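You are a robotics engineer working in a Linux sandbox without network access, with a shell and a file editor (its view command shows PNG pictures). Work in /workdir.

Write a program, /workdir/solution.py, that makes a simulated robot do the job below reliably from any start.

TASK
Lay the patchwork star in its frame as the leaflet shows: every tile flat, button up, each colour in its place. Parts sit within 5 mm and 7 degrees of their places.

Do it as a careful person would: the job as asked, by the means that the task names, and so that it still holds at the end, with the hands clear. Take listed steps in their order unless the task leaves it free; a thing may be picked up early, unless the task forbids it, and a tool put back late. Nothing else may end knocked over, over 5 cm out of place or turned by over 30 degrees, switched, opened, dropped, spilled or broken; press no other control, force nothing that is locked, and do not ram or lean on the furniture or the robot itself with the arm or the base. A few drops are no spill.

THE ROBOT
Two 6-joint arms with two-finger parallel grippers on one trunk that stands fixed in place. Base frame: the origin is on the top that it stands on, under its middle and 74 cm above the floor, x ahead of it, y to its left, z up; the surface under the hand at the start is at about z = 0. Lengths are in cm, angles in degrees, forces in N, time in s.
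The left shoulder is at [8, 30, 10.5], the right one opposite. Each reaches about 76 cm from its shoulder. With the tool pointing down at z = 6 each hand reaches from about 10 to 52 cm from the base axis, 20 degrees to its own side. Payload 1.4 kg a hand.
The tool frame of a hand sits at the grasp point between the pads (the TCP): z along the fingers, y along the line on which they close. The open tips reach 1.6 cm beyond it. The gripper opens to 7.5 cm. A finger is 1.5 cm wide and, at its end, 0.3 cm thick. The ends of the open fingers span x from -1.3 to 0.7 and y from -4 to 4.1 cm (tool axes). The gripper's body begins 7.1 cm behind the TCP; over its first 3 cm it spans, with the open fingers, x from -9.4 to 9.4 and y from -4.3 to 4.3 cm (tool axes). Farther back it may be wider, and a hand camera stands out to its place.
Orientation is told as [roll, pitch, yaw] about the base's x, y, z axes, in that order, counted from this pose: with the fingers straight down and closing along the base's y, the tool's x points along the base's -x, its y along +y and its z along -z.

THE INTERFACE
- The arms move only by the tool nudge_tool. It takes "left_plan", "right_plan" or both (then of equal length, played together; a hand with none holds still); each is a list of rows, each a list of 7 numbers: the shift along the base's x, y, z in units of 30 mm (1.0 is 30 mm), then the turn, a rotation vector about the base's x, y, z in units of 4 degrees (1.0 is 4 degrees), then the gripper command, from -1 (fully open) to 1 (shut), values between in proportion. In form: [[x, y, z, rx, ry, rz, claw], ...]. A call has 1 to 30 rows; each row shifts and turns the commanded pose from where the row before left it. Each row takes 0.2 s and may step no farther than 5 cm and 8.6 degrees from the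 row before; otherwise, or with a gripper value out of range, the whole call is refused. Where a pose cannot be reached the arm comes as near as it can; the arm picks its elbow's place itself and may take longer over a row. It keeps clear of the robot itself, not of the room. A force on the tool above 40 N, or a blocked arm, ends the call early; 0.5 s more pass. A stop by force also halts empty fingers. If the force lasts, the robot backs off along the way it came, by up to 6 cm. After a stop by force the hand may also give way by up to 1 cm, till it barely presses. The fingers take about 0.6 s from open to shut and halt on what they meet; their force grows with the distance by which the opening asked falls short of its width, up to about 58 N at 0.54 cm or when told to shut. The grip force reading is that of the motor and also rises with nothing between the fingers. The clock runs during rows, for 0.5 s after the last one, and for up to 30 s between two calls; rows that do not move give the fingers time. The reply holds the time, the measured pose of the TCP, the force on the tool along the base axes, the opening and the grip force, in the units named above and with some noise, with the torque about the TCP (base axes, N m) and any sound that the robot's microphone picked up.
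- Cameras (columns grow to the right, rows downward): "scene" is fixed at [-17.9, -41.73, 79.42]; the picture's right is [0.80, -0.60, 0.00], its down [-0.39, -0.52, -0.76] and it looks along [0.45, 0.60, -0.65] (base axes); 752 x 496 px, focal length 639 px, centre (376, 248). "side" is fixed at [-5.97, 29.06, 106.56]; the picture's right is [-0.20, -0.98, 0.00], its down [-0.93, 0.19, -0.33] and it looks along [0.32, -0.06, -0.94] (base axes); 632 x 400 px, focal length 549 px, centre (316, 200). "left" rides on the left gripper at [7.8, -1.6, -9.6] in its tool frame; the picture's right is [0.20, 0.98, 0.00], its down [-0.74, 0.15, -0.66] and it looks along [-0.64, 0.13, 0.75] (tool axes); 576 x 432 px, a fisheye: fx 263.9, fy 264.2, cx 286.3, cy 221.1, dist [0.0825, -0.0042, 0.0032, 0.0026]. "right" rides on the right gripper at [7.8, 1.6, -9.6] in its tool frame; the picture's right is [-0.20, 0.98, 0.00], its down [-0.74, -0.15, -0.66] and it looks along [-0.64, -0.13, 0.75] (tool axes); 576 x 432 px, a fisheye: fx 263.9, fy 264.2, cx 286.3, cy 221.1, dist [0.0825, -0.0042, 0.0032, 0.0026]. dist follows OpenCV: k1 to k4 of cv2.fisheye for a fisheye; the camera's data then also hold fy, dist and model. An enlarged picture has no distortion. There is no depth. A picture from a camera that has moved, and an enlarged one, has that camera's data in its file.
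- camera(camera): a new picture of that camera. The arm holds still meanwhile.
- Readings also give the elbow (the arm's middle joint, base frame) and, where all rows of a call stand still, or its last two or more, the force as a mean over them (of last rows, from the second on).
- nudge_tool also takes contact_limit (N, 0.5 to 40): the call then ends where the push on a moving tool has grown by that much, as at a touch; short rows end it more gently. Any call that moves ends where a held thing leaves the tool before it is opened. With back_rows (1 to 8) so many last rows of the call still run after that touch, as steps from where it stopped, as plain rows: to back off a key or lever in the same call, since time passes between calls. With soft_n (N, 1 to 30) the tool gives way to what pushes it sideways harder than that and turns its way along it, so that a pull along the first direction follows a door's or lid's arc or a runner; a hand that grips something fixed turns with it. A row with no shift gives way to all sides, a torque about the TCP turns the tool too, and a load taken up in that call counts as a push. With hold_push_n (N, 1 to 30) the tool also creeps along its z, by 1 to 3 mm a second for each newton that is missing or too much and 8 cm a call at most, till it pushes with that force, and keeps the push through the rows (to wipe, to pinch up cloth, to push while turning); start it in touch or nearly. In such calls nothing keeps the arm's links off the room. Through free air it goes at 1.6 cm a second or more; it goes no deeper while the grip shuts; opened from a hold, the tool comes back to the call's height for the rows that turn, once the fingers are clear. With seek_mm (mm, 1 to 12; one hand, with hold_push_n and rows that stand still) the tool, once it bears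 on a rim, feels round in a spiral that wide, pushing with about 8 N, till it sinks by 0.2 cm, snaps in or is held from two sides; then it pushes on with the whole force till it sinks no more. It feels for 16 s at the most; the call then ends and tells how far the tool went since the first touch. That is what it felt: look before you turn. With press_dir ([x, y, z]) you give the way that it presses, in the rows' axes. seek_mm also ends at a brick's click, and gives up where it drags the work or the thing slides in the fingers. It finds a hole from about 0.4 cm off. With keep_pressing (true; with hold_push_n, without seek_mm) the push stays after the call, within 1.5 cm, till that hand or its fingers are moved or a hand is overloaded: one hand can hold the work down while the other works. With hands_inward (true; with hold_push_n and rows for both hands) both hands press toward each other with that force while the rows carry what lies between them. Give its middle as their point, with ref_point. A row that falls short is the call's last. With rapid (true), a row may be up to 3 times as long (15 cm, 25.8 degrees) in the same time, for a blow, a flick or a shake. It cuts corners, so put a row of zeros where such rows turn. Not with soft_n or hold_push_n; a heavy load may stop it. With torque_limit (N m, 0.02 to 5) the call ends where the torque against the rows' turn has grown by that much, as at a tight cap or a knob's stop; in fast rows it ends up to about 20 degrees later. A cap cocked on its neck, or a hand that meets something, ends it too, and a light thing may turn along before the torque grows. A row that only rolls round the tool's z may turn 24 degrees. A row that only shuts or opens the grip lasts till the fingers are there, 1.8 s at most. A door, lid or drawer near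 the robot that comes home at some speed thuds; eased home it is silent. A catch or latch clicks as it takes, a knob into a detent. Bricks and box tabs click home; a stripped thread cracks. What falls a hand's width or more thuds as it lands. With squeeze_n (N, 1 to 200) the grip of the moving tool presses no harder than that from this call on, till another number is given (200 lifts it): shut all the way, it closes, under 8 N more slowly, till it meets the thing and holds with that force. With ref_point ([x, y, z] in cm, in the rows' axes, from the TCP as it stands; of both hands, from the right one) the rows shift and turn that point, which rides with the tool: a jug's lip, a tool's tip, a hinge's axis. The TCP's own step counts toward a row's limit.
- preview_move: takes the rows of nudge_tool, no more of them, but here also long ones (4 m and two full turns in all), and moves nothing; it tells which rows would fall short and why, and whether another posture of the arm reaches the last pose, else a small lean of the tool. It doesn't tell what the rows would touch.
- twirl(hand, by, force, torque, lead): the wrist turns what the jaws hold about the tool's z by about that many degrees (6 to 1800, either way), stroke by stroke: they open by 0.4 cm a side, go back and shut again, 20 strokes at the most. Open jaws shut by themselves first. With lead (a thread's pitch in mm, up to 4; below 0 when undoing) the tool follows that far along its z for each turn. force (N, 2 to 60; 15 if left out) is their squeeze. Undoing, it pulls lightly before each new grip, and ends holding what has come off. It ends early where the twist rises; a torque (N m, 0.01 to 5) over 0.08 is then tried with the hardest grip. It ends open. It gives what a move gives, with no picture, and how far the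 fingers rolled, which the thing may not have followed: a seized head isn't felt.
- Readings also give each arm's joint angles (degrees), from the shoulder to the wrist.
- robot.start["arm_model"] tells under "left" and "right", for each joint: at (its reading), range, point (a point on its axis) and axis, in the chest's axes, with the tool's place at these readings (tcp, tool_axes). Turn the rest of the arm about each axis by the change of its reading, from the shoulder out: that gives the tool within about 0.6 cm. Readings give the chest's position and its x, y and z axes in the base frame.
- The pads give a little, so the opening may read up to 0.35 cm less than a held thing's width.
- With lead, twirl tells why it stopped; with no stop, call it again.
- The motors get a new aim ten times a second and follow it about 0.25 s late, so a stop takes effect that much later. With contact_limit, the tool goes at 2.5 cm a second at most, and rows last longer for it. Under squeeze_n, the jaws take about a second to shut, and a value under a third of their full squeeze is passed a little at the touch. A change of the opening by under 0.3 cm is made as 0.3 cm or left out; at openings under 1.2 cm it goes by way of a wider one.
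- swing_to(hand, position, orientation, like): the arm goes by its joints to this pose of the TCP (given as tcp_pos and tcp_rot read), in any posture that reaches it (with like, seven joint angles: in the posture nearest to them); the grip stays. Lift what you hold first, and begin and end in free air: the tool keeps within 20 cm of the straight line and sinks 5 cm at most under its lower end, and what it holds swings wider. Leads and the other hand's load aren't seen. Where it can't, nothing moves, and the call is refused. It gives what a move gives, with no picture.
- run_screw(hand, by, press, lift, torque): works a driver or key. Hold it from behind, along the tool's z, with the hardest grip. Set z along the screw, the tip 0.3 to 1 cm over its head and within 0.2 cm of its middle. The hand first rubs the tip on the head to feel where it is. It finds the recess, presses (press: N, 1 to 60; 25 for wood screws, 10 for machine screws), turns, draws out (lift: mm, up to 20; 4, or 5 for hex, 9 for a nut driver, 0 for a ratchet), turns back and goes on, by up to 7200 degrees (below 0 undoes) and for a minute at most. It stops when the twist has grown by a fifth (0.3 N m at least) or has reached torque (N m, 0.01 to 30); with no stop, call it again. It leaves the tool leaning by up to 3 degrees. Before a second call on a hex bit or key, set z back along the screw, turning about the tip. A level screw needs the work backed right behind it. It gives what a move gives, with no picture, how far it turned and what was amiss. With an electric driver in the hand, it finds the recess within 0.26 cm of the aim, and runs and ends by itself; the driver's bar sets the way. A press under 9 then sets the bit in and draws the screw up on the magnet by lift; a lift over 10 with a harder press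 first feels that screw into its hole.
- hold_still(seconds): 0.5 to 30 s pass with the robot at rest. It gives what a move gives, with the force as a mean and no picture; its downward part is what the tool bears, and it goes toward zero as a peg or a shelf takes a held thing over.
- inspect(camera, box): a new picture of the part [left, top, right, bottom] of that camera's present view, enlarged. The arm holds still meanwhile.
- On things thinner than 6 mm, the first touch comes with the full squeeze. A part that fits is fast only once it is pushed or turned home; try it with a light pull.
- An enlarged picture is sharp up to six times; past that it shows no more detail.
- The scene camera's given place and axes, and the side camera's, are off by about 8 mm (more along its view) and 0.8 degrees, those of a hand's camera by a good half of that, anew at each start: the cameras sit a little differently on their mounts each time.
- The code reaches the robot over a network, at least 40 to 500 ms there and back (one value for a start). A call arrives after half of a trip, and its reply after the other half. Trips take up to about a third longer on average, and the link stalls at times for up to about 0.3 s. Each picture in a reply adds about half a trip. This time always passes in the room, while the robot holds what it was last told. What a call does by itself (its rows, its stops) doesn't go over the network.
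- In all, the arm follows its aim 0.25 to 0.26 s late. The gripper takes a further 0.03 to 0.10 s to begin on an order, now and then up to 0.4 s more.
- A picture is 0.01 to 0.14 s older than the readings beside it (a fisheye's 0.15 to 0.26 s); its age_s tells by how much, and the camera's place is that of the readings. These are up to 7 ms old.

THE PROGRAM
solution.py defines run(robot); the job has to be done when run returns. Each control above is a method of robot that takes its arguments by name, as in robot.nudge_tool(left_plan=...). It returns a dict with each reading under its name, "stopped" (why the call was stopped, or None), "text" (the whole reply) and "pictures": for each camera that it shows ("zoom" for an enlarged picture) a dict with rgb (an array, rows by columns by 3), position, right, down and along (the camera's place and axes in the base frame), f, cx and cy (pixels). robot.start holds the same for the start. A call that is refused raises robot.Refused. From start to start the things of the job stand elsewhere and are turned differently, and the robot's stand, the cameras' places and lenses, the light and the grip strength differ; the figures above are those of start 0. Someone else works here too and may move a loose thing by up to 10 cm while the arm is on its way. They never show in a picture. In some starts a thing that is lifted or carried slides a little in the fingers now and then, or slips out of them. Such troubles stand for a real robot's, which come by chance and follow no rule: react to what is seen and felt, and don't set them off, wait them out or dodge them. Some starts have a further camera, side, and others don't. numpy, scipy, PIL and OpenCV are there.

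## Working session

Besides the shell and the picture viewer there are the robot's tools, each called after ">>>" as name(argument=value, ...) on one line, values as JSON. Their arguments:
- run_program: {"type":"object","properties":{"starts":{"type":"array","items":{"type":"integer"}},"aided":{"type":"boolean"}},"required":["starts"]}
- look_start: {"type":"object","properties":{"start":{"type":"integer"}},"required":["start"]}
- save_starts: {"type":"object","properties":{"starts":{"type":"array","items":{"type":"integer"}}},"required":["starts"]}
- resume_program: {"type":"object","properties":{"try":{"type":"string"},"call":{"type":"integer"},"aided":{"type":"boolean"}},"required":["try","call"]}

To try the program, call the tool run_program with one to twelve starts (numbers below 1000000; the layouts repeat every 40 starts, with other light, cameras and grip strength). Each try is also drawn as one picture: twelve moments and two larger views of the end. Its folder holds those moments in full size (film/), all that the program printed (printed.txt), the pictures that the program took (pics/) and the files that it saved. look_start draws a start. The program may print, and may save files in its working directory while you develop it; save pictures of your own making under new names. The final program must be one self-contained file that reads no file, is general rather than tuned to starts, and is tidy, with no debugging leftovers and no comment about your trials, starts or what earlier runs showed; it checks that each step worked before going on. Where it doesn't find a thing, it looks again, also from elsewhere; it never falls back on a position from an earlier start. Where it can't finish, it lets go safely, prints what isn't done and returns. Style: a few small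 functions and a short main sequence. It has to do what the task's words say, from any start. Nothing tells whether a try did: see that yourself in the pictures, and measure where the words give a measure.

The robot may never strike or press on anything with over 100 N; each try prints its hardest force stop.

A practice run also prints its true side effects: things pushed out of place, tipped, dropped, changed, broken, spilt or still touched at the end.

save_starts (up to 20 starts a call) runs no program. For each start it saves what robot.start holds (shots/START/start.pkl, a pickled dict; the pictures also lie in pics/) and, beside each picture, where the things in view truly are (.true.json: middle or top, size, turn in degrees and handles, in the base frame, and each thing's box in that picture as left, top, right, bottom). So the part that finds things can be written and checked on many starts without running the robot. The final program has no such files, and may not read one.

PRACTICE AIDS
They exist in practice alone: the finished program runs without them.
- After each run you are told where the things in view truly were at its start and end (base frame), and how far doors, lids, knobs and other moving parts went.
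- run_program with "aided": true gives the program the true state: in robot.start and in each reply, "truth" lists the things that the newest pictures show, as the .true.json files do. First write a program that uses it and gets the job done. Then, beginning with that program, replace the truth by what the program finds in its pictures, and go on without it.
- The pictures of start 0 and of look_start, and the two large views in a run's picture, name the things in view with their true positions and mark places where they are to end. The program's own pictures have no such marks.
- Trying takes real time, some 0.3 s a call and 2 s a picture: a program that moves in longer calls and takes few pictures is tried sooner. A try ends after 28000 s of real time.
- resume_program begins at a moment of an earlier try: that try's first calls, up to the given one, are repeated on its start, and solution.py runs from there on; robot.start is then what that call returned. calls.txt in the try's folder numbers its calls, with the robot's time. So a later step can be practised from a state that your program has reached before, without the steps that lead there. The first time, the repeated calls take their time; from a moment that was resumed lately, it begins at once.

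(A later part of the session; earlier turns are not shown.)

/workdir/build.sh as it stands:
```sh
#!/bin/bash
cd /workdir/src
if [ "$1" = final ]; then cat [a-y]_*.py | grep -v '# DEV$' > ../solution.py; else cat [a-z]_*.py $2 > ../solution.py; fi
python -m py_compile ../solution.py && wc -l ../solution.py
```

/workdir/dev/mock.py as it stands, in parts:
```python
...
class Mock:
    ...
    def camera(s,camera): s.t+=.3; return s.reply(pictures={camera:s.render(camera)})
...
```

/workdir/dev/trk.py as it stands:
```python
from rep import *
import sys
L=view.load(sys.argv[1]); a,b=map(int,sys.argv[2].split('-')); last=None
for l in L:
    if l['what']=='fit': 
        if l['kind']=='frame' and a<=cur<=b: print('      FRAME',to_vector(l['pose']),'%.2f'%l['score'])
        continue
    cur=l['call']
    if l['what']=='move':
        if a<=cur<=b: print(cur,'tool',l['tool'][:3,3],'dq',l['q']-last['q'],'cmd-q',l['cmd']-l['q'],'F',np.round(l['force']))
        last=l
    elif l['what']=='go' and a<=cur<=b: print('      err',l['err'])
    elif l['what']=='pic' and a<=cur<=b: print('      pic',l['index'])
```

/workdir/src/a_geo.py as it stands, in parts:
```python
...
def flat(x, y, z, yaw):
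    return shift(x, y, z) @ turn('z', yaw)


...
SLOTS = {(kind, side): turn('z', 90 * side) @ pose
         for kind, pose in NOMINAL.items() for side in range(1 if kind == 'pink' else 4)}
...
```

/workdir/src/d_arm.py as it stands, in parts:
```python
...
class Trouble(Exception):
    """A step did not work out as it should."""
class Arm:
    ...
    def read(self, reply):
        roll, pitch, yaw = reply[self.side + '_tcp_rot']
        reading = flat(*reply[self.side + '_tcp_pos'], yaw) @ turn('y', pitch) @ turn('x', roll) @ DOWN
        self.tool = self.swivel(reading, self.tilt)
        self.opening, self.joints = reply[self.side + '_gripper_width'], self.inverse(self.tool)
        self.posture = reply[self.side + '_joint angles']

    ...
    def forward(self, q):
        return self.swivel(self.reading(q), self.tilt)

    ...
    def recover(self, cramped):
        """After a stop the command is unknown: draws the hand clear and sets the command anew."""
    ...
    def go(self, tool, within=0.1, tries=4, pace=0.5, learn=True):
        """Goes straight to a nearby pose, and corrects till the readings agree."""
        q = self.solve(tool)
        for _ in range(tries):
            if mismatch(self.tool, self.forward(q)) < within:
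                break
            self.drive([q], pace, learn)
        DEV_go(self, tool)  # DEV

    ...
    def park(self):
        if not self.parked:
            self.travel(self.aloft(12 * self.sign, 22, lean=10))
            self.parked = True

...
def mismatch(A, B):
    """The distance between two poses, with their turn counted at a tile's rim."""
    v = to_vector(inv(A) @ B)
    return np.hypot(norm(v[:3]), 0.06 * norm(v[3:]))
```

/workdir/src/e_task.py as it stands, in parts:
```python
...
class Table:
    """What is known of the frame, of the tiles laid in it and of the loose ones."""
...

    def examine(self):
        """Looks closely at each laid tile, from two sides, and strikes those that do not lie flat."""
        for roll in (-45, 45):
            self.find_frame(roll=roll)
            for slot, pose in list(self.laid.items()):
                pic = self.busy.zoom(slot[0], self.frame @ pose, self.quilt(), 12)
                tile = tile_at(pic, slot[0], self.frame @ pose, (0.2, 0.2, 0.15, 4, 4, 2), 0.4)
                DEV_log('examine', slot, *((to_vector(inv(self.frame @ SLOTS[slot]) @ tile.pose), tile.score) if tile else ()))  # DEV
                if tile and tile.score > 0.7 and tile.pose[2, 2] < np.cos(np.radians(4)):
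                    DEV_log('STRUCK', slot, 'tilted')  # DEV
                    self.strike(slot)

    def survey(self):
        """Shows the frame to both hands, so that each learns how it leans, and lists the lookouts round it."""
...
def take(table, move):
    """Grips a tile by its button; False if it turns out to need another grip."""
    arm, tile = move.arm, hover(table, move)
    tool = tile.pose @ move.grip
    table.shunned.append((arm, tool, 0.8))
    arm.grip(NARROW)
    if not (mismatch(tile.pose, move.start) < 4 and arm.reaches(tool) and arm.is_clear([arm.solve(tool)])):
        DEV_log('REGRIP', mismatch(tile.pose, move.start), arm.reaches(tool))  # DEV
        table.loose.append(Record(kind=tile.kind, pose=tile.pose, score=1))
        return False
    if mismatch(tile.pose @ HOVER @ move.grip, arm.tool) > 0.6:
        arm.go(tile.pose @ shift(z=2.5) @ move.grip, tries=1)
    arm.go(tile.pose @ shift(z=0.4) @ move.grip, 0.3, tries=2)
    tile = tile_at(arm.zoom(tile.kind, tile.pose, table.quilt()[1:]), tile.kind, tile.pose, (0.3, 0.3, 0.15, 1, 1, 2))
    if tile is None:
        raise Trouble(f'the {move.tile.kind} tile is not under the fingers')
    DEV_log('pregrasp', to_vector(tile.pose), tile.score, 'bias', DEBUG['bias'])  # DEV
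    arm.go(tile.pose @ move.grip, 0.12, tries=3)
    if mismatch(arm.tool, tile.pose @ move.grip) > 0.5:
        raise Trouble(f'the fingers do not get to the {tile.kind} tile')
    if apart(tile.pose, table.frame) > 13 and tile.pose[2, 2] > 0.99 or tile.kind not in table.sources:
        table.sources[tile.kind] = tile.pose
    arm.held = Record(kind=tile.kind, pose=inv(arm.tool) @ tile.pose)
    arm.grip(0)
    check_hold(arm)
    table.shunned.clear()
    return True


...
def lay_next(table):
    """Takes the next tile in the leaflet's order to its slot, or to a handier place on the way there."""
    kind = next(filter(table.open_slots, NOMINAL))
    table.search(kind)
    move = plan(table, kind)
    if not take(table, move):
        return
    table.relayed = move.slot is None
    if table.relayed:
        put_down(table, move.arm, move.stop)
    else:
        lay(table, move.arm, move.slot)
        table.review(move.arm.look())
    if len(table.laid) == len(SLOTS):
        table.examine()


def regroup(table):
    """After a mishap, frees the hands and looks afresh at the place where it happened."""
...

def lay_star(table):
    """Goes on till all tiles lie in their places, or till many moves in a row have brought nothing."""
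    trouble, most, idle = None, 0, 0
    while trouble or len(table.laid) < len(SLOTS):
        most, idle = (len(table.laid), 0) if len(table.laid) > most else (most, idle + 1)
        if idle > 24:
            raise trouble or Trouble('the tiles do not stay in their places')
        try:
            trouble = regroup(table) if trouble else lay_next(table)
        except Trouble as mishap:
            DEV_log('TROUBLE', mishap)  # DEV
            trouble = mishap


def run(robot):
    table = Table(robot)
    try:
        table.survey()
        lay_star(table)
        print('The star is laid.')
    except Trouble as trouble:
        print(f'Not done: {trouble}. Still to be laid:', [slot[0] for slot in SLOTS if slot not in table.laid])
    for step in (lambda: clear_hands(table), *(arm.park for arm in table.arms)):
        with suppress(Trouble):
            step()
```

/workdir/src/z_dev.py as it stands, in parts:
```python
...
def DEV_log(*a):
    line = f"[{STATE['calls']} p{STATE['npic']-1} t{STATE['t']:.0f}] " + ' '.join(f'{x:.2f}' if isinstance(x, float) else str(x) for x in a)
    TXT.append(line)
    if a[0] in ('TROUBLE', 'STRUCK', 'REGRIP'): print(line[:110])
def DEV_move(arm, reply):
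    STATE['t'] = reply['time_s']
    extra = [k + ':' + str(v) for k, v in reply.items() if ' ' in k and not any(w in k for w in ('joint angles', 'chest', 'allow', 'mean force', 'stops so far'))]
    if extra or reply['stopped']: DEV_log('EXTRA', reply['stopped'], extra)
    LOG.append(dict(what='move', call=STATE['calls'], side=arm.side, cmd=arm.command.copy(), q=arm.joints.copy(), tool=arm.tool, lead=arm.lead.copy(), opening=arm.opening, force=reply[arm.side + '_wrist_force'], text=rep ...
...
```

```bash
cd /workdir && sed -i "s/('joint angles', 'chest', 'allow'/('joint angles', 'chest', 'head pan', 'allow'/" src/z_dev.py && cd dev && grep -v EXTRA ../runs/016_start26/log.txt | grep -B4 -A0 "TROUBLE" | cut -c1-150; timeout 60 python trk.py 016_start26 380-387 | cut -c1-190; grep -v EXTRA ../runs/016_start80/log.txt | grep -B4 "TROUBLE" | cut -c1-150; timeout 60 python trk.py 016_start80 506-514 | cut -c1-190
```

```text
[373 p104 t597] laid y0:-0.02 y2:-0.02 y1:-0.03 y3:-0.01 w0:-0.02 w3:-0.01 w1:-0.02 w2:-0.00 r3:-0.05
[376 p104 t603] plan right 1.94 tried 1 lean 16 [47.21 -8.06  0.46 87.63] [-17.12  -9.7  -44.73]
[379 p105 t610] hover [47.37 -7.41  0.4  -0.03  0.57 89.98] 0.80 off 0.67 False
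[384 p106 t618] pregrasp [47.42 -7.53  0.36 -0.05  0.77 89.89] 0.76 bias -0.03
[387 p106 t623] TROUBLE the fingers do not get to the red tile
380 tool [46.46 -7.8   7.8 ] dq [-0.04  0.01 -0.09  0.07  0.01  0.04] cmd-q [-0.11 -1.82  0.24 -0.82 -0.64 -0.57] F [9. 4. 2.]
382 tool [46.67 -7.06  5.55] dq [ 1.19  1.68  2.24 -3.79 -1.28  0.68] cmd-q [ 0.12  1.72  0.44 -0.9  -1.03  1.14] F [2. 0. 4.]
      err [-0.2   0.17 -0.17  0.17 -0.03  0.05]
383 tool [46.75 -7.35  3.53] dq [-0.36  0.16  4.32 -4.41  0.09  0.43] cmd-q [-0.34  1.82  0.3  -0.91 -0.15  0.8 ] F [-0.  1.  3.]
      err [-0.11 -0.11 -0.09  0.1   0.09  0.12]
      pic 106
385 tool [46.99 -7.18  3.32] dq [ 0.09  0.37 -0.12 -0.65 -0.17 -0.11] cmd-q [-0.18  1.84 -0.86 -0.76 -1.04  0.04] F [-8. -5. -1.]
386 tool [46.98 -7.27  3.1 ] dq [-0.12  0.31 -0.06  0.09  0.08  0.05] cmd-q [-0.41  1.61 -0.86  1.03 -0.13 -0.01] F [-11.  -5.  -1.]
387 tool [46.91 -7.19  3.75] dq [ 0.18 -0.86  0.03  0.26 -0.14  0.03] cmd-q [-0.24 -1.69 -0.92  0.9  -1.   -0.04] F [ 2.  1. -4.]
      err [ 0.    0.17  0.57  0.36 -0.68  0.3 ]
[501 p118 t688] laid y3:0.05 y1:-0.04 y0:0.00 y2:-0.01 w1:0.01 w2:0.01 w3:0.02 r2:-0.14 r1:-0.05 w0:-0.02
[502 p118 t688] plan left 1.70 tried 1 lean 0 [38.45 -6.29  0.43  0.41] [ -3.39   0.99 104.23]
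[505 p119 t694] hover [38.24 -5.44  0.89 -0.51 -0.32  3.08] 0.82 off 0.88 False
[511 p120 t702] pregrasp [38.28 -5.37  0.75 -0.66 -0.13  3.  ] 0.60 bias -0.10
[514 p120 t707] TROUBLE the fingers do not get to the red tile
506 tool [38.24 -6.55  8.31] dq [-0.02 -0.18  0.29 -0.2   0.03  0.22] cmd-q [-0.19 -2.47  1.04 -0.91  0.32  0.81] F [ 4. -4. -2.]
508 tool [38.21 -5.53  6.61] dq [ 0.67 -4.85 12.44 -8.1   0.36  2.72] cmd-q [ 0.01 -2.38  0.94 -0.84  1.19  1.17] F [ 10. -11.   2.]
      err [ 0.14  0.13  0.46 -0.57 -0.29  0.13]
509 tool [38.02 -5.73  4.39] dq [-0.38  0.77  3.63 -3.84  0.15 -0.02] cmd-q [-0.49  1.12  1.78 -1.63  1.13  0.37] F [-0.  1.  3.]
510 tool [38.18 -5.59  4.06] dq [ 0.32  0.36  0.13 -0.23 -0.18 -0.01] cmd-q [-0.04  0.79  1.87 -1.63  0.25  1.27] F [-3.  2.  2.]
      err [ 0.09  0.09  0.01 -0.04  0.33  0.02]
      pic 120
512 tool [38.05 -5.73  3.67] dq [-0.23 -0.28  1.4  -1.44 -0.01  0.02] cmd-q [-0.36 -2.78  1.77 -1.53  0.02  0.12] F [10. -8.  1.]
513 tool [38.19 -5.62  3.37] dq [ 0.21  0.1   0.52 -0.61 -0.   -0.01] cmd-q [ 0.09  0.96  1.33 -0.98  0.02  0.13] F [ 0. -0.  3.]
514 tool [38.23 -5.69  4.  ] dq [-0.   -0.04 -1.35  1.26 -0.07  0.01] cmd-q [-0.21 -0.91  0.14  0.2   0.09  0.12] F [-4.  4. -3.]
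      err [ 0.1  -0.09  0.5  -0.24 -0.11  0.11]
```

```bash
cd /workdir/src && python - <<'E'
s=open('d_arm.py').read()
def rep(a,b):
    global s
    assert s.count(a)==1,(a,s.count(a)); s=s.replace(a,b)
rep("""        for _ in range(tries):
            if mismatch(self.tool, self.forward(q)) < within:""","""        for i in range(tries):
            if mismatch(self.tool, self.forward(q)) < within * 1.3 ** i:""")
open('d_arm.py','w').write(s)
s=open('e_task.py').read()
rep("arm.go(tile.pose @ move.grip, 0.12, tries=3)","arm.go(tile.pose @ move.grip, 0.12, tries=6)")
open('e_task.py','w').write(s)
E
cd /workdir && ./build.sh dev && cd dev && timeout 500 python mock.py 0 "[('slip',3)]" | tail -8; grep "examine" ../runs/mock/log.txt | cut -c1-120 | head -20
cat > /workdir/dev/resume_end.py <<'E'
def _run(robot):
    pics = {}
    for h in ('left', 'right'):
        rep = robot.camera(camera=h); pics[h] = rep['pictures'][h]
    class R:
        start = dict(rep, pictures=pics)
        def __getattr__(s, k): return getattr(robot, k)
    table = Table(R())
    for a in table.arms: a.recover(False)
    table.laid = dict(SLOTS)
    table.survey()
    table.examine()
    lay_star(table)
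    for a in table.arms: a.park()
E
tail -5 /workdir/runs/016_start26/calls.txt | cut -c1-200
```

```text
1224 ../solution.py
slip yellow [ 24.7 -11.6]
[120 p34 t191] TROUBLE the left arm was held up (lost)
The star is laid.
real 96 cpu 114 sim 1006.8000000000465 {'preview_move': (107, 0), 'nudge_tool': (351, 6), 'camera': (88, 8), 'inspect': (112, 10), 'swing_to': (1, 0)} from 06:49:21
verdict [0.11 1.18]
[621 p167 t989] examine ('yellow', 1) [-0.04  0.01  0.    0.18 -0.22  0.3 ] 0.24
[622 p168 t989] examine ('yellow', 3) [-0.04 -0.01 -0.03 -0.59 -0.9  -0.17] 0.84
[623 p169 t989] examine ('yellow', 0) [ 0.07  0.01 -0.19 -0.22 -2.    0.01] 0.90
[624 p170 t989] examine ('yellow', 2) [-0.01  0.06 -0.17 -0.09  0.28  0.17] 0.89
[625 p171 t989] examine ('white', 3) [-0.03  0.01 -0.07  2.08 -0.21 -0.11] 0.89
[626 p172 t989] examine ('white', 2) [ 0.08 -0.22  0.24 -0.97 -0.21 -0.22] 0.81
[627 p173 t989] examine ('white', 0) [ 0.01  0.   -0.11  0.6   0.12 -0.01] 0.77
[628 p174 t989] examine ('white', 1) [ 0.02 -0.02 -0.05  0.01  0.02  0.11] 0.87
[629 p175 t989] examine ('red', 2) [ 0.09 -0.17  0.16  0.42  0.22  0.37] 0.94
[630 p176 t989] examine ('red', 0) [-0.01 -0.   -0.07 -0.25  0.62 -0.07] 0.69
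[631 p177 t989] examine ('red', 3) [-0.01 -0.   -0.03  0.16  0.01 -1.07] 0.73
[632 p178 t989] examine ('red', 1) [ 0.06 -0.01  0.07 -0.15  0.83 -0.14] 0.92
[633 p179 t989] examine ('blue', 3) [-0.1   0.09  0.09 -0.47 -0.49  0.  ] 0.92
[634 p180 t989] examine ('blue', 1) [-0.02 -0.01 -0.04 -0.39  0.7   0.16] 0.75
[635 p181 t989] examine ('blue', 2) [-0.16  0.02  0.16  0.08 -0.7  -1.05] 0.94
[636 p182 t989] examine ('blue', 0) [ 0.02  0.02  0.04 -1.48 -0.42  0.32] 0.94
[637 p183 t989] examine ('pink', 0) [ 0.06  0.05 -0.22  0.25 -0.35  0.12] 0.98
[641 p185 t998] examine ('yellow', 1) [ 0.07 -0.   -0.22  0.44 -1.9   0.46] 0.85
[642 p186 t998] examine ('yellow', 3) [-0.01  0.09 -0.2  -0.14  0.17  0.4 ] 0.84
[643 p187 t998] examine ('yellow', 0) [-0.04 -0.01 -0.04 -0.65 -0.74 -0.25] 0.84
721 1155.6 s preview_move
722 1158.1 s nudge_tool
723 1158.3 s camera
724 1159.0 s preview_move
725 1163.5 s nudge_tool
```

```bash
cd /workdir && ./build.sh dev /workdir/dev/resume_end.py
```

```text
1238 ../solution.py
```

>>> resume_program(try="016_start26", call=723, aided=true)

```text
start 26: the program ran to its end; ended at 1159 s after 2 calls; force stops 0; side effects: none; picture: runs/017_start26/film.png
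truly, at the start (base frame, cm): patchwork frame middle [29.7, 12.6, 1.0], turned -88.0 degrees; pink centre tile middle [43.0, 40.0, 1.7], turned -87.0 degrees; red point tile middle [24.7, -6.4, 1.7], turned -177.0 degrees; red point tile middle [31.9, -21.6, 1.7], turned -94.0 degrees; red point tile middle [39.1, -14.0, 1.7], turned 2.0 degrees; red point tile middle [46.3, -6.4, 1.7], turned 88.0 degrees; blue point tile middle [24.7, -14.0, 1.7], turned -87.0 degrees; blue point tile middle [31.9, -6.4, 1.7], turned -4.0 degrees; blue point tile middle [39.1, -21.6, 1.7], turned 92.0 degrees; blue point tile middle [46.3, -14.0, 1.7], turned 178.0 degrees; white triangle tile middle [11.3, 46.8, 1.2], turned 0.0 degrees; white triangle tile middle [25.0, 34.0, 1.7], turned -94.0 degrees; white triangle tile middle [31.0, 47.9, 1.7], turned -135.0 degrees; white triangle tile middle [32.5, 34.0, 1.7], turned -92.0 degrees; yellow corner tile middle [10.0, -3.2, 1.2], turned -141.0 degrees; yellow corner tile middle [31.9, -14.0, 1.7], turned -94.0 degrees
truly, at the end (base frame, cm): patchwork frame middle [29.4, 12.6, 1.0], turned -88.0 degrees; pink centre tile middle [29.5, 12.7, 2.4], turned -178.0 degrees; red point tile middle [36.1, 15.1, 2.4], turned -88.0 degrees; red point tile middle [26.8, 19.3, 2.4], turned 2.0 degrees; red point tile middle [22.8, 9.9, 2.6], turned 92.0 degrees; red point tile middle [32.0, 5.8, 2.4], turned -178.0 degrees; blue point tile middle [31.6, 19.5, 2.4], turned 92.0 degrees; blue point tile middle [36.4, 10.5, 2.4], turned 2.0 degrees; blue point tile middle [22.5, 14.6, 2.4], turned -178.0 degrees; blue point tile middle [27.3, 5.7, 2.4], turned -88.0 degrees; white triangle tile middle [29.7, 5.8, 2.4], turned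 2.0 degrees; white triangle tile middle [29.3, 19.4, 2.4], turned -178.0 degrees; white triangle tile middle [36.2, 12.9, 2.4], turned 92.0 degrees; white triangle tile middle [22.6, 12.3, 2.4], turned -88.0 degrees; yellow corner tile middle [36.0, 19.7, 2.4], turned -88.0 degrees; yellow corner tile middle [36.5, 6.0, 2.4], turned -88.0 degrees
Traceback (most recent call last):
  File "solution.py", line 1221, in run
    try: _run(Spy(robot))
         ~~~~^^^^^^^^^^^^
  File "solution.py", line 1232, in _run
    table = Table(R())
  File "solution.py", line 695, in __init__
    self.arms = [Arm(robot, 'left'), Arm(robot, 'right')]
                 ~~~^^^^^^^^^^^^^^^
  File "solution.py", line 456, in __init__
    self.read(robot.start)
    ~~~~~~~~~^^^^^^^^^^^^^
  File "solution.py", line 462, in read
    roll, pitch, yaw = reply[self.side + '_tcp_rot']
                       ~~~~~^^^^^^^^^^^^^^^^^^^^^^^^
KeyError: 'left_tcp_rot'

real 3 cpu 1 sim 0 {'camera': (2, 3)} from 07:17:17
```

```bash
cd /workdir && sed -i "s/start = dict(rep, pictures=pics)/start = dict(robot.hold_still(seconds=0.5), pictures=pics)/" dev/resume_end.py && ./build.sh dev /workdir/dev/resume_end.py
```

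```text
1238 ../solution.py
```

>>> resume_program(try="016_start26", call=723, aided=true)

```text
start 26: the program ran to its end; ended at 1271 s after 124 calls; force stops 0; side effects: none; picture: runs/018_start26/film.png
truly, at the start (base frame, cm): patchwork frame middle [29.7, 12.6, 1.0], turned -88.0 degrees; pink centre tile middle [43.0, 40.0, 1.7], turned -87.0 degrees; red point tile middle [24.7, -6.4, 1.7], turned -177.0 degrees; red point tile middle [31.9, -21.6, 1.7], turned -94.0 degrees; red point tile middle [39.1, -14.0, 1.7], turned 2.0 degrees; red point tile middle [46.3, -6.4, 1.7], turned 88.0 degrees; blue point tile middle [24.7, -14.0, 1.7], turned -87.0 degrees; blue point tile middle [31.9, -6.4, 1.7], turned -4.0 degrees; blue point tile middle [39.1, -21.6, 1.7], turned 92.0 degrees; blue point tile middle [46.3, -14.0, 1.7], turned 178.0 degrees; white triangle tile middle [11.3, 46.8, 1.2], turned 0.0 degrees; white triangle tile middle [25.0, 34.0, 1.7], turned -94.0 degrees; white triangle tile middle [31.0, 47.9, 1.7], turned -135.0 degrees; white triangle tile middle [32.5, 34.0, 1.7], turned -92.0 degrees; yellow corner tile middle [10.0, -3.2, 1.2], turned -141.0 degrees; yellow corner tile middle [31.9, -14.0, 1.7], turned -94.0 degrees
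truly, at the end (base frame, cm): patchwork frame middle [29.4, 12.6, 1.0], turned -88.0 degrees; pink centre tile middle [29.5, 12.7, 2.4], turned -178.0 degrees; red point tile middle [36.1, 15.1, 2.4], turned -88.0 degrees; red point tile middle [26.8, 19.3, 2.4], turned 2.0 degrees; red point tile middle [22.7, 10.2, 2.4], turned 92.0 degrees; red point tile middle [32.0, 5.8, 2.4], turned -178.0 degrees; blue point tile middle [31.6, 19.5, 2.4], turned 92.0 degrees; blue point tile middle [36.4, 10.5, 2.4], turned 2.0 degrees; blue point tile middle [22.5, 14.7, 2.4], turned -178.0 degrees; blue point tile middle [27.3, 5.7, 2.4], turned -88.0 degrees; white triangle tile middle [29.7, 5.8, 2.4], turned 2.0 degrees; white triangle tile middle [29.3, 19.4, 2.4], turned -178.0 degrees; white triangle tile middle [36.2, 12.9, 2.4], turned 92.0 degrees; white triangle tile middle [22.6, 12.4, 2.4], turned -88.0 degrees; yellow corner tile middle [36.0, 19.7, 2.4], turned -88.0 degrees; yellow corner tile middle [36.5, 6.0, 2.4], turned -88.0 degrees
[35 p15 t1198] STRUCK ('red', 1) tilted
real 240 cpu 13 sim 1271.3 {'camera': (12, 20), 'hold_still': (1, 1), 'nudge_tool': (25, 87), 'swing_to': (2, 1), 'preview_move': (14, 6), 'inspect': (70, 111)} from 07:19:09
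```

```bash
cd /workdir && grep -v EXTRA runs/018_start26/log.txt | cut -c1-130 | sed "s/examine//"
```

```text
[12 p2 t1169] frame left [29.57 12.32  0.07 -0.   -0.    1.55] 0.98 tilt [0.5  0.71]
[12 p2 t1169] laid y0:-0.03 y1:0.00 y2:-0.03 y3:-0.02 w0:-0.03 w1:0.00 w2:-0.02 w3:0.00 r0:0.00 r1:-0.10 r2:-0.01 r3:-0.01 b0:-0.1
[17 p3 t1182] frame right [29.16 12.63  0.25  0.    0.    4.18] 0.98 tilt [-0.85 -0.27]
[22 p4 t1194] frame left [29.36 12.3   0.07  0.    0.    1.4 ] 0.99 tilt [0.66 0.27]
[25 p5 t1198] frame left [29.41 12.31  0.14  0.   -0.    1.25] 0.99 tilt [0.23 0.37]
[25 p5 t1198] laid y0:-0.06 y1:-0.02 y2:-0.08 y3:-0.03 w0:-0.05 w1:-0.02 w2:-0.02 w3:-0.02 r0:-0.11 r1:-0.11 r2:-0.01 r3:-0.05 b0:
[26 p6 t1198]  ('yellow', 0) [ 0.12  0.04 -0.13 -0.12  0.16  0.12] 1.00
[27 p7 t1198]  ('yellow', 1) [-0.03 -0.01 -0.15 -1.08  0.82  0.14] 0.69
[28 p8 t1198]  ('yellow', 2) [ 0.05  0.27 -0.31 -2.05 -3.33 -0.08] 0.78
[29 p9 t1198]  ('yellow', 3) [ 0.11  0.17 -0.1  -0.25  0.09  0.09] 0.82
[30 p10 t1198]  ('white', 0) [ 0.22  0.02 -0.15 -0.13 -0.13  0.14] 1.00
[31 p11 t1198]  ('white', 1) [-0.14 -0.02 -0.16  0.01 -0.22  0.01] 1.00
[32 p12 t1198]  ('white', 2) [-0.07  0.13 -0.1   0.02 -0.05  0.07] 0.98
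[33 p13 t1198]  ('white', 3) [ 0.01  0.18 -0.13 -0.4  -0.29  0.14] 1.00
[34 p14 t1198]  ('red', 0) [-0.02  0.05 -0.16  1.12  0.7  -0.09] 0.95
[35 p15 t1198]  ('red', 1) [-0.13  0.1   0.1   6.62 -0.71 -0.13] 0.88
[35 p15 t1198] STRUCK ('red', 1) tilted
[36 p16 t1198]  ('red', 2) [-0.15  0.15 -0.09 -0.21 -0.25  0.11] 1.00
[37 p17 t1198]  ('red', 3) [ 0.05  0.17 -0.09 -0.56  0.31  0.15] 0.94
[38 p18 t1198]  ('blue', 0) [ 0.04 -0.18 -0.15  3.27  1.24 -0.3 ] 0.94
[39 p19 t1198]  ('blue', 1) [ 0.    0.02 -0.11 -0.48  0.68 -0.51] 1.00
[40 p20 t1198]  ('blue', 2) [ 0.18  0.05 -0.1  -0.23  0.45  0.19] 0.94
[41 p21 t1198]  ('blue', 3) [ 0.23 -0.1  -0.04 -0.64 -0.04 -0.06] 0.90
[42 p22 t1198]  ('pink', 0) [ 0.15  0.05 -0.13 -0.07 -0.07  0.42] 1.00
[45 p23 t1208] frame left [29.59 12.47  0.1  -0.   -0.    1.8 ] 0.99 tilt [0.36 0.74]
[45 p23 t1208] laid y0:-0.03 y1:-0.03 y2:-0.02 y3:-0.03 w0:-0.02 w1:-0.03 w2:-0.02 w3:-0.02 r0:-0.11 r2:-0.02 r3:-0.02 b0:0.11 b1:
[46 p24 t1208]  ('yellow', 0) [ 0.14  0.13 -0.14 -0.3   0.06 -0.15] 0.80
[47 p25 t1208]  ('yellow', 1) [ 0.16  0.01 -0.2  -0.06 -0.13 -0.17] 1.00
[48 p26 t1208]  ('yellow', 2) [ 0.02 -0.01 -0.19 -1.45  0.36  0.16] 0.74
[49 p27 t1208]  ('yellow', 3) [-0.01  0.09 -0.11  0.01  0.46 -0.08] 0.75
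[50 p28 t1208]  ('white', 0) [ 0.21  0.15 -0.17 -0.24  0.14 -0.09] 1.00
[51 p29 t1208]  ('white', 1) [ 0.03  0.01 -0.16 -1.32 -0.78 -0.19] 1.00
[52 p30 t1208]  ('white', 2) [ 0.01  0.01 -0.16  0.1  -0.1  -0.17] 1.00
[53 p31 t1208]  ('white', 3) [-0.1   0.11 -0.15 -0.33 -0.02 -0.1 ] 0.97
[54 p32 t1208]  ('red', 0) [-0.06  0.17 -0.15 -0.97  0.7  -0.38] 0.94
[55 p33 t1208]  ('red', 2) [-0.    0.05 -0.1   0.   -1.05 -0.01] 0.90
[56 p34 t1208]  ('red', 3) [-0.03  0.1  -0.14 -0.51 -0.07 -0.22] 1.00
[57 p35 t1208]  ('blue', 0) [ 0.15 -0.14 -0.12  1.    0.46 -0.11] 0.90
[58 p36 t1208]  ('blue', 1) [ 0.09 -0.09 -0.08  1.52  0.63 -1.1 ] 0.98
[59 p37 t1208]  ('blue', 2) [ 0.03 -0.11 -0.14 -0.98  0.88 -0.16] 1.00
[60 p38 t1208]  ('blue', 3) [-0.04 -0.05  0.08 -2.26  1.8  -0.54] 0.93
[61 p39 t1208]  ('pink', 0) [ 0.04  0.18 -0.17 -0.07  0.05  0.05] 1.00
[63 p39 t1218] plan left 0.01 tried 1 lean 0 [23.6   8.89  1.34 91.74] [-19.67  -0.38   5.83]
[66 p40 t1223] hover [23.65  8.68  1.19  3.54 -0.4  93.06] 0.77 off 0.22 False
[71 p41 t1230] pregrasp [23.63  8.72  1.2   3.86 -0.62 93.22] 0.64 bias 0.01
[75 p42 t1237] still 0.66
[75 p42 t1237] frame left [29.35 12.23  0.11  0.    0.    1.52] 0.97 tilt [0.6  0.78]
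[77 p43 t1240] held [  0.37   0.03  -2.76  -2.26  -0.96 133.84] 0.69
[78 p44 t1240] still 1.00
[78 p44 t1240] frame left [29.31 11.97  0.18 -0.   -0.    1.15] 0.97 tilt [0.82 1.11]
[78 p44 t1240] seat ('red', 1) [ 0.1  -0.03 -0.01 -1.49  1.24 -0.61] 0.06 True
[82 p45 t1246] frame left [29.41 12.19  0.18  0.    0.    1.46] 0.99 tilt [0.75 0.7 ]
[82 p45 t1246] laid y0:0.02 y1:-0.06 y2:-0.07 y3:-0.03 w0:-0.03 w1:-0.07 w2:-0.02 w3:0.06 r0:-0.12 r2:-0.02 r3:0.04 b0:0.14 b1:-0.
[85 p46 t1250] frame left [29.54 12.44  0.09  0.    0.    1.51] 0.99 tilt [0.6  0.26]
[85 p46 t1250] laid y0:-0.04 y1:-0.02 y2:-0.02 y3:-0.04 w0:-0.03 w1:-0.01 w2:-0.03 w3:-0.01 r0:-0.10 r2:-0.01 r3:-0.02 b0:0.09 b1:
[86 p47 t1250]  ('yellow', 0) [ 0.08  0.04 -0.12 -0.01  0.06  0.24] 1.00
[87 p48 t1250]  ('yellow', 1) [-0.03  0.   -0.08 -2.37  1.07  0.33] 0.68
[88 p49 t1250]  ('yellow', 2) [-0.    0.15 -0.16  0.16  0.66  0.27] 0.85
[89 p50 t1250]  ('yellow', 3) [ 0.09  0.13 -0.11 -0.16  0.15  0.17] 0.84
[90 p51 t1250]  ('white', 0) [ 0.15  0.02 -0.15 -0.11 -0.23  0.22] 1.00
[91 p52 t1250]  ('white', 1) [ 0.    0.04 -0.2  -0.31 -0.07  0.02] 1.00
[92 p53 t1250]  ('white', 2) [ 0.    0.11 -0.13 -0.16 -0.06  0.09] 0.97
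[93 p54 t1250]  ('white', 3) [-0.01  0.1  -0.15 -0.36 -0.13  0.2 ] 1.00
[94 p55 t1250]  ('red', 0) [-0.1   0.06 -0.17  0.82  0.36 -0.  ] 0.97
[95 p56 t1250]  ('red', 2) [-0.05  0.12 -0.1  -0.33 -0.09  0.17] 1.00
[96 p57 t1250]  ('red', 3) [ 0.02  0.06 -0.11 -0.52  0.47  0.18] 0.94
[97 p58 t1250]  ('blue', 0) [ 0.08 -0.06 -0.18  3.37  1.07 -0.28] 0.94
[98 p59 t1250]  ('blue', 1) [ 0.11 -0.03 -0.18 -0.86  1.14  0.1 ] 1.00
[99 p60 t1250]  ('blue', 2) [ 0.14 -0.08 -0.15 -0.2   0.71  0.2 ] 0.94
[100 p61 t1250]  ('blue', 3) [ 0.1  -0.06 -0.07 -0.56 -0.08 -0.06] 0.90
[101 p62 t1250]  ('pink', 0) [ 0.01  0.09 -0.15  0.1  -0.12  0.42] 1.00
[102 p63 t1250]  ('red', 1) [ 0.1   0.07 -0.12 -0.27 -1.11 -0.36] 0.90
[105 p64 t1260] frame left [29.51 12.47  0.06 -0.   -0.    1.72] 0.98 tilt [0.81 0.35]
[105 p64 t1260] laid y0:-0.05 y1:-0.04 y2:-0.03 y3:-0.05 w0:-0.03 w1:-0.03 w2:-0.03 w3:-0.04 r0:-0.08 r2:-0.03 r3:-0.00 b0:0.11 b1
[106 p65 t1260]  ('yellow', 0) [ 0.13  0.14 -0.09 -0.15 -0.16 -0.14] 0.89
[107 p66 t1260]  ('yellow', 1) [ 0.16  0.02 -0.17 -0.21 -0.22 -0.18] 1.00
[108 p67 t1260]  ('yellow', 2) [ 0.05 -0.06 -0.06 -1.13  0.74 -0.02] 0.66
[109 p68 t1260]  ('yellow', 3) [-0.01  0.09 -0.08  0.17  0.5  -0.09] 0.85
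[110 p69 t1260]  ('white', 0) [ 0.2   0.17 -0.14 -0.12 -0.07 -0.09] 1.00
[111 p70 t1260]  ('white', 1) [ 0.2   0.02 -0.15 -1.17 -0.61 -0.33] 1.00
[112 p71 t1260]  ('white', 2) [ 0.02 -0.   -0.15  0.    0.11 -0.16] 1.00
[113 p72 t1260]  ('white', 3) [-0.12  0.11 -0.12 -0.09  0.1  -0.07] 0.98
[114 p73 t1260]  ('red', 0) [-0.08  0.19 -0.12 -0.72  0.45 -0.33] 0.94
[115 p74 t1260]  ('red', 2) [ 0.    0.03 -0.09 -0.09 -0.72 -0.02] 0.90
[116 p75 t1260]  ('red', 3) [-0.06  0.1  -0.11 -0.22 -0.04 -0.21] 1.00
[117 p76 t1260]  ('blue', 0) [ 0.19 -0.14 -0.11  0.81  0.34 -0.11] 0.90
[118 p77 t1260]  ('blue', 1) [ 0.08 -0.15 -0.12  2.88  1.24 -0.71] 0.98
[119 p78 t1260]  ('blue', 2) [-0.   -0.12 -0.13 -0.76  0.92 -0.16] 1.00
[120 p79 t1260]  ('blue', 3) [-0.01 -0.02  0.05 -1.82  1.39 -0.5 ] 0.93
[121 p80 t1260]  ('pink', 0) [ 0.02  0.22 -0.12  0.03 -0.19  0.06] 1.00
[122 p81 t1260]  ('red', 1) [ 0.23  0.1  -0.13 -0.19 -0.33 -0.79] 0.97
```

```bash
cd /workdir/src && python - <<'E'
s=open('e_task.py').read()
def rep(a,b):
    global s
    assert s.count(a)==1,(a,s.count(a)); s=s.replace(a,b)
rep('''    def examine(self):
        """Looks closely at each laid tile, from two sides, and strikes those that do not lie flat."""
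''','''    def examine(self, most_tilt):
        """Looks closely at each laid tile, from two sides, and strikes those that do not lie flat."""
''')
rep("np.cos(np.radians(4))","np.cos(np.radians(most_tilt))")
rep("""    if len(table.laid) == len(SLOTS):
        table.examine()
""","")
a=s.index("def lay_star("); b=s.index("def run(")
s=s[:a]+'''def lay_star(table):
    """Goes on till all tiles are seen to lie in their places, or till many moves in a row have brought nothing."""
    trouble, most, idle = None, 0, 0
    while idle < 25:
        most, idle = (len(table.laid), 0) if len(table.laid) > most else (most, idle + 1)
        try:
            if trouble:
                trouble = regroup(table)
            elif len(table.laid) < len(SLOTS):
                lay_next(table)
            else:
                table.examine(most_tilt=4.5 + 0.3 * idle)
                if len(table.laid) == len(SLOTS):
                    return
        except Trouble as mishap:
            DEV_log('TROUBLE', mishap)  # DEV
            trouble = mishap
    raise trouble or Trouble('the tiles do not stay in their places')


'''+s[b:]
open('e_task.py','w').write(s)
E
cd /workdir && ./build.sh dev && cd dev && timeout 500 python mock.py 5 | tail -4
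```

```text
1228 ../solution.py
The star is laid.
real 77 cpu 94 sim 787.7000000000198 {'preview_move': (79, 0), 'nudge_tool': (277, 5), 'camera': (79, 8), 'inspect': (106, 10)} from 07:24:40
verdict [0.09 0.72]
```

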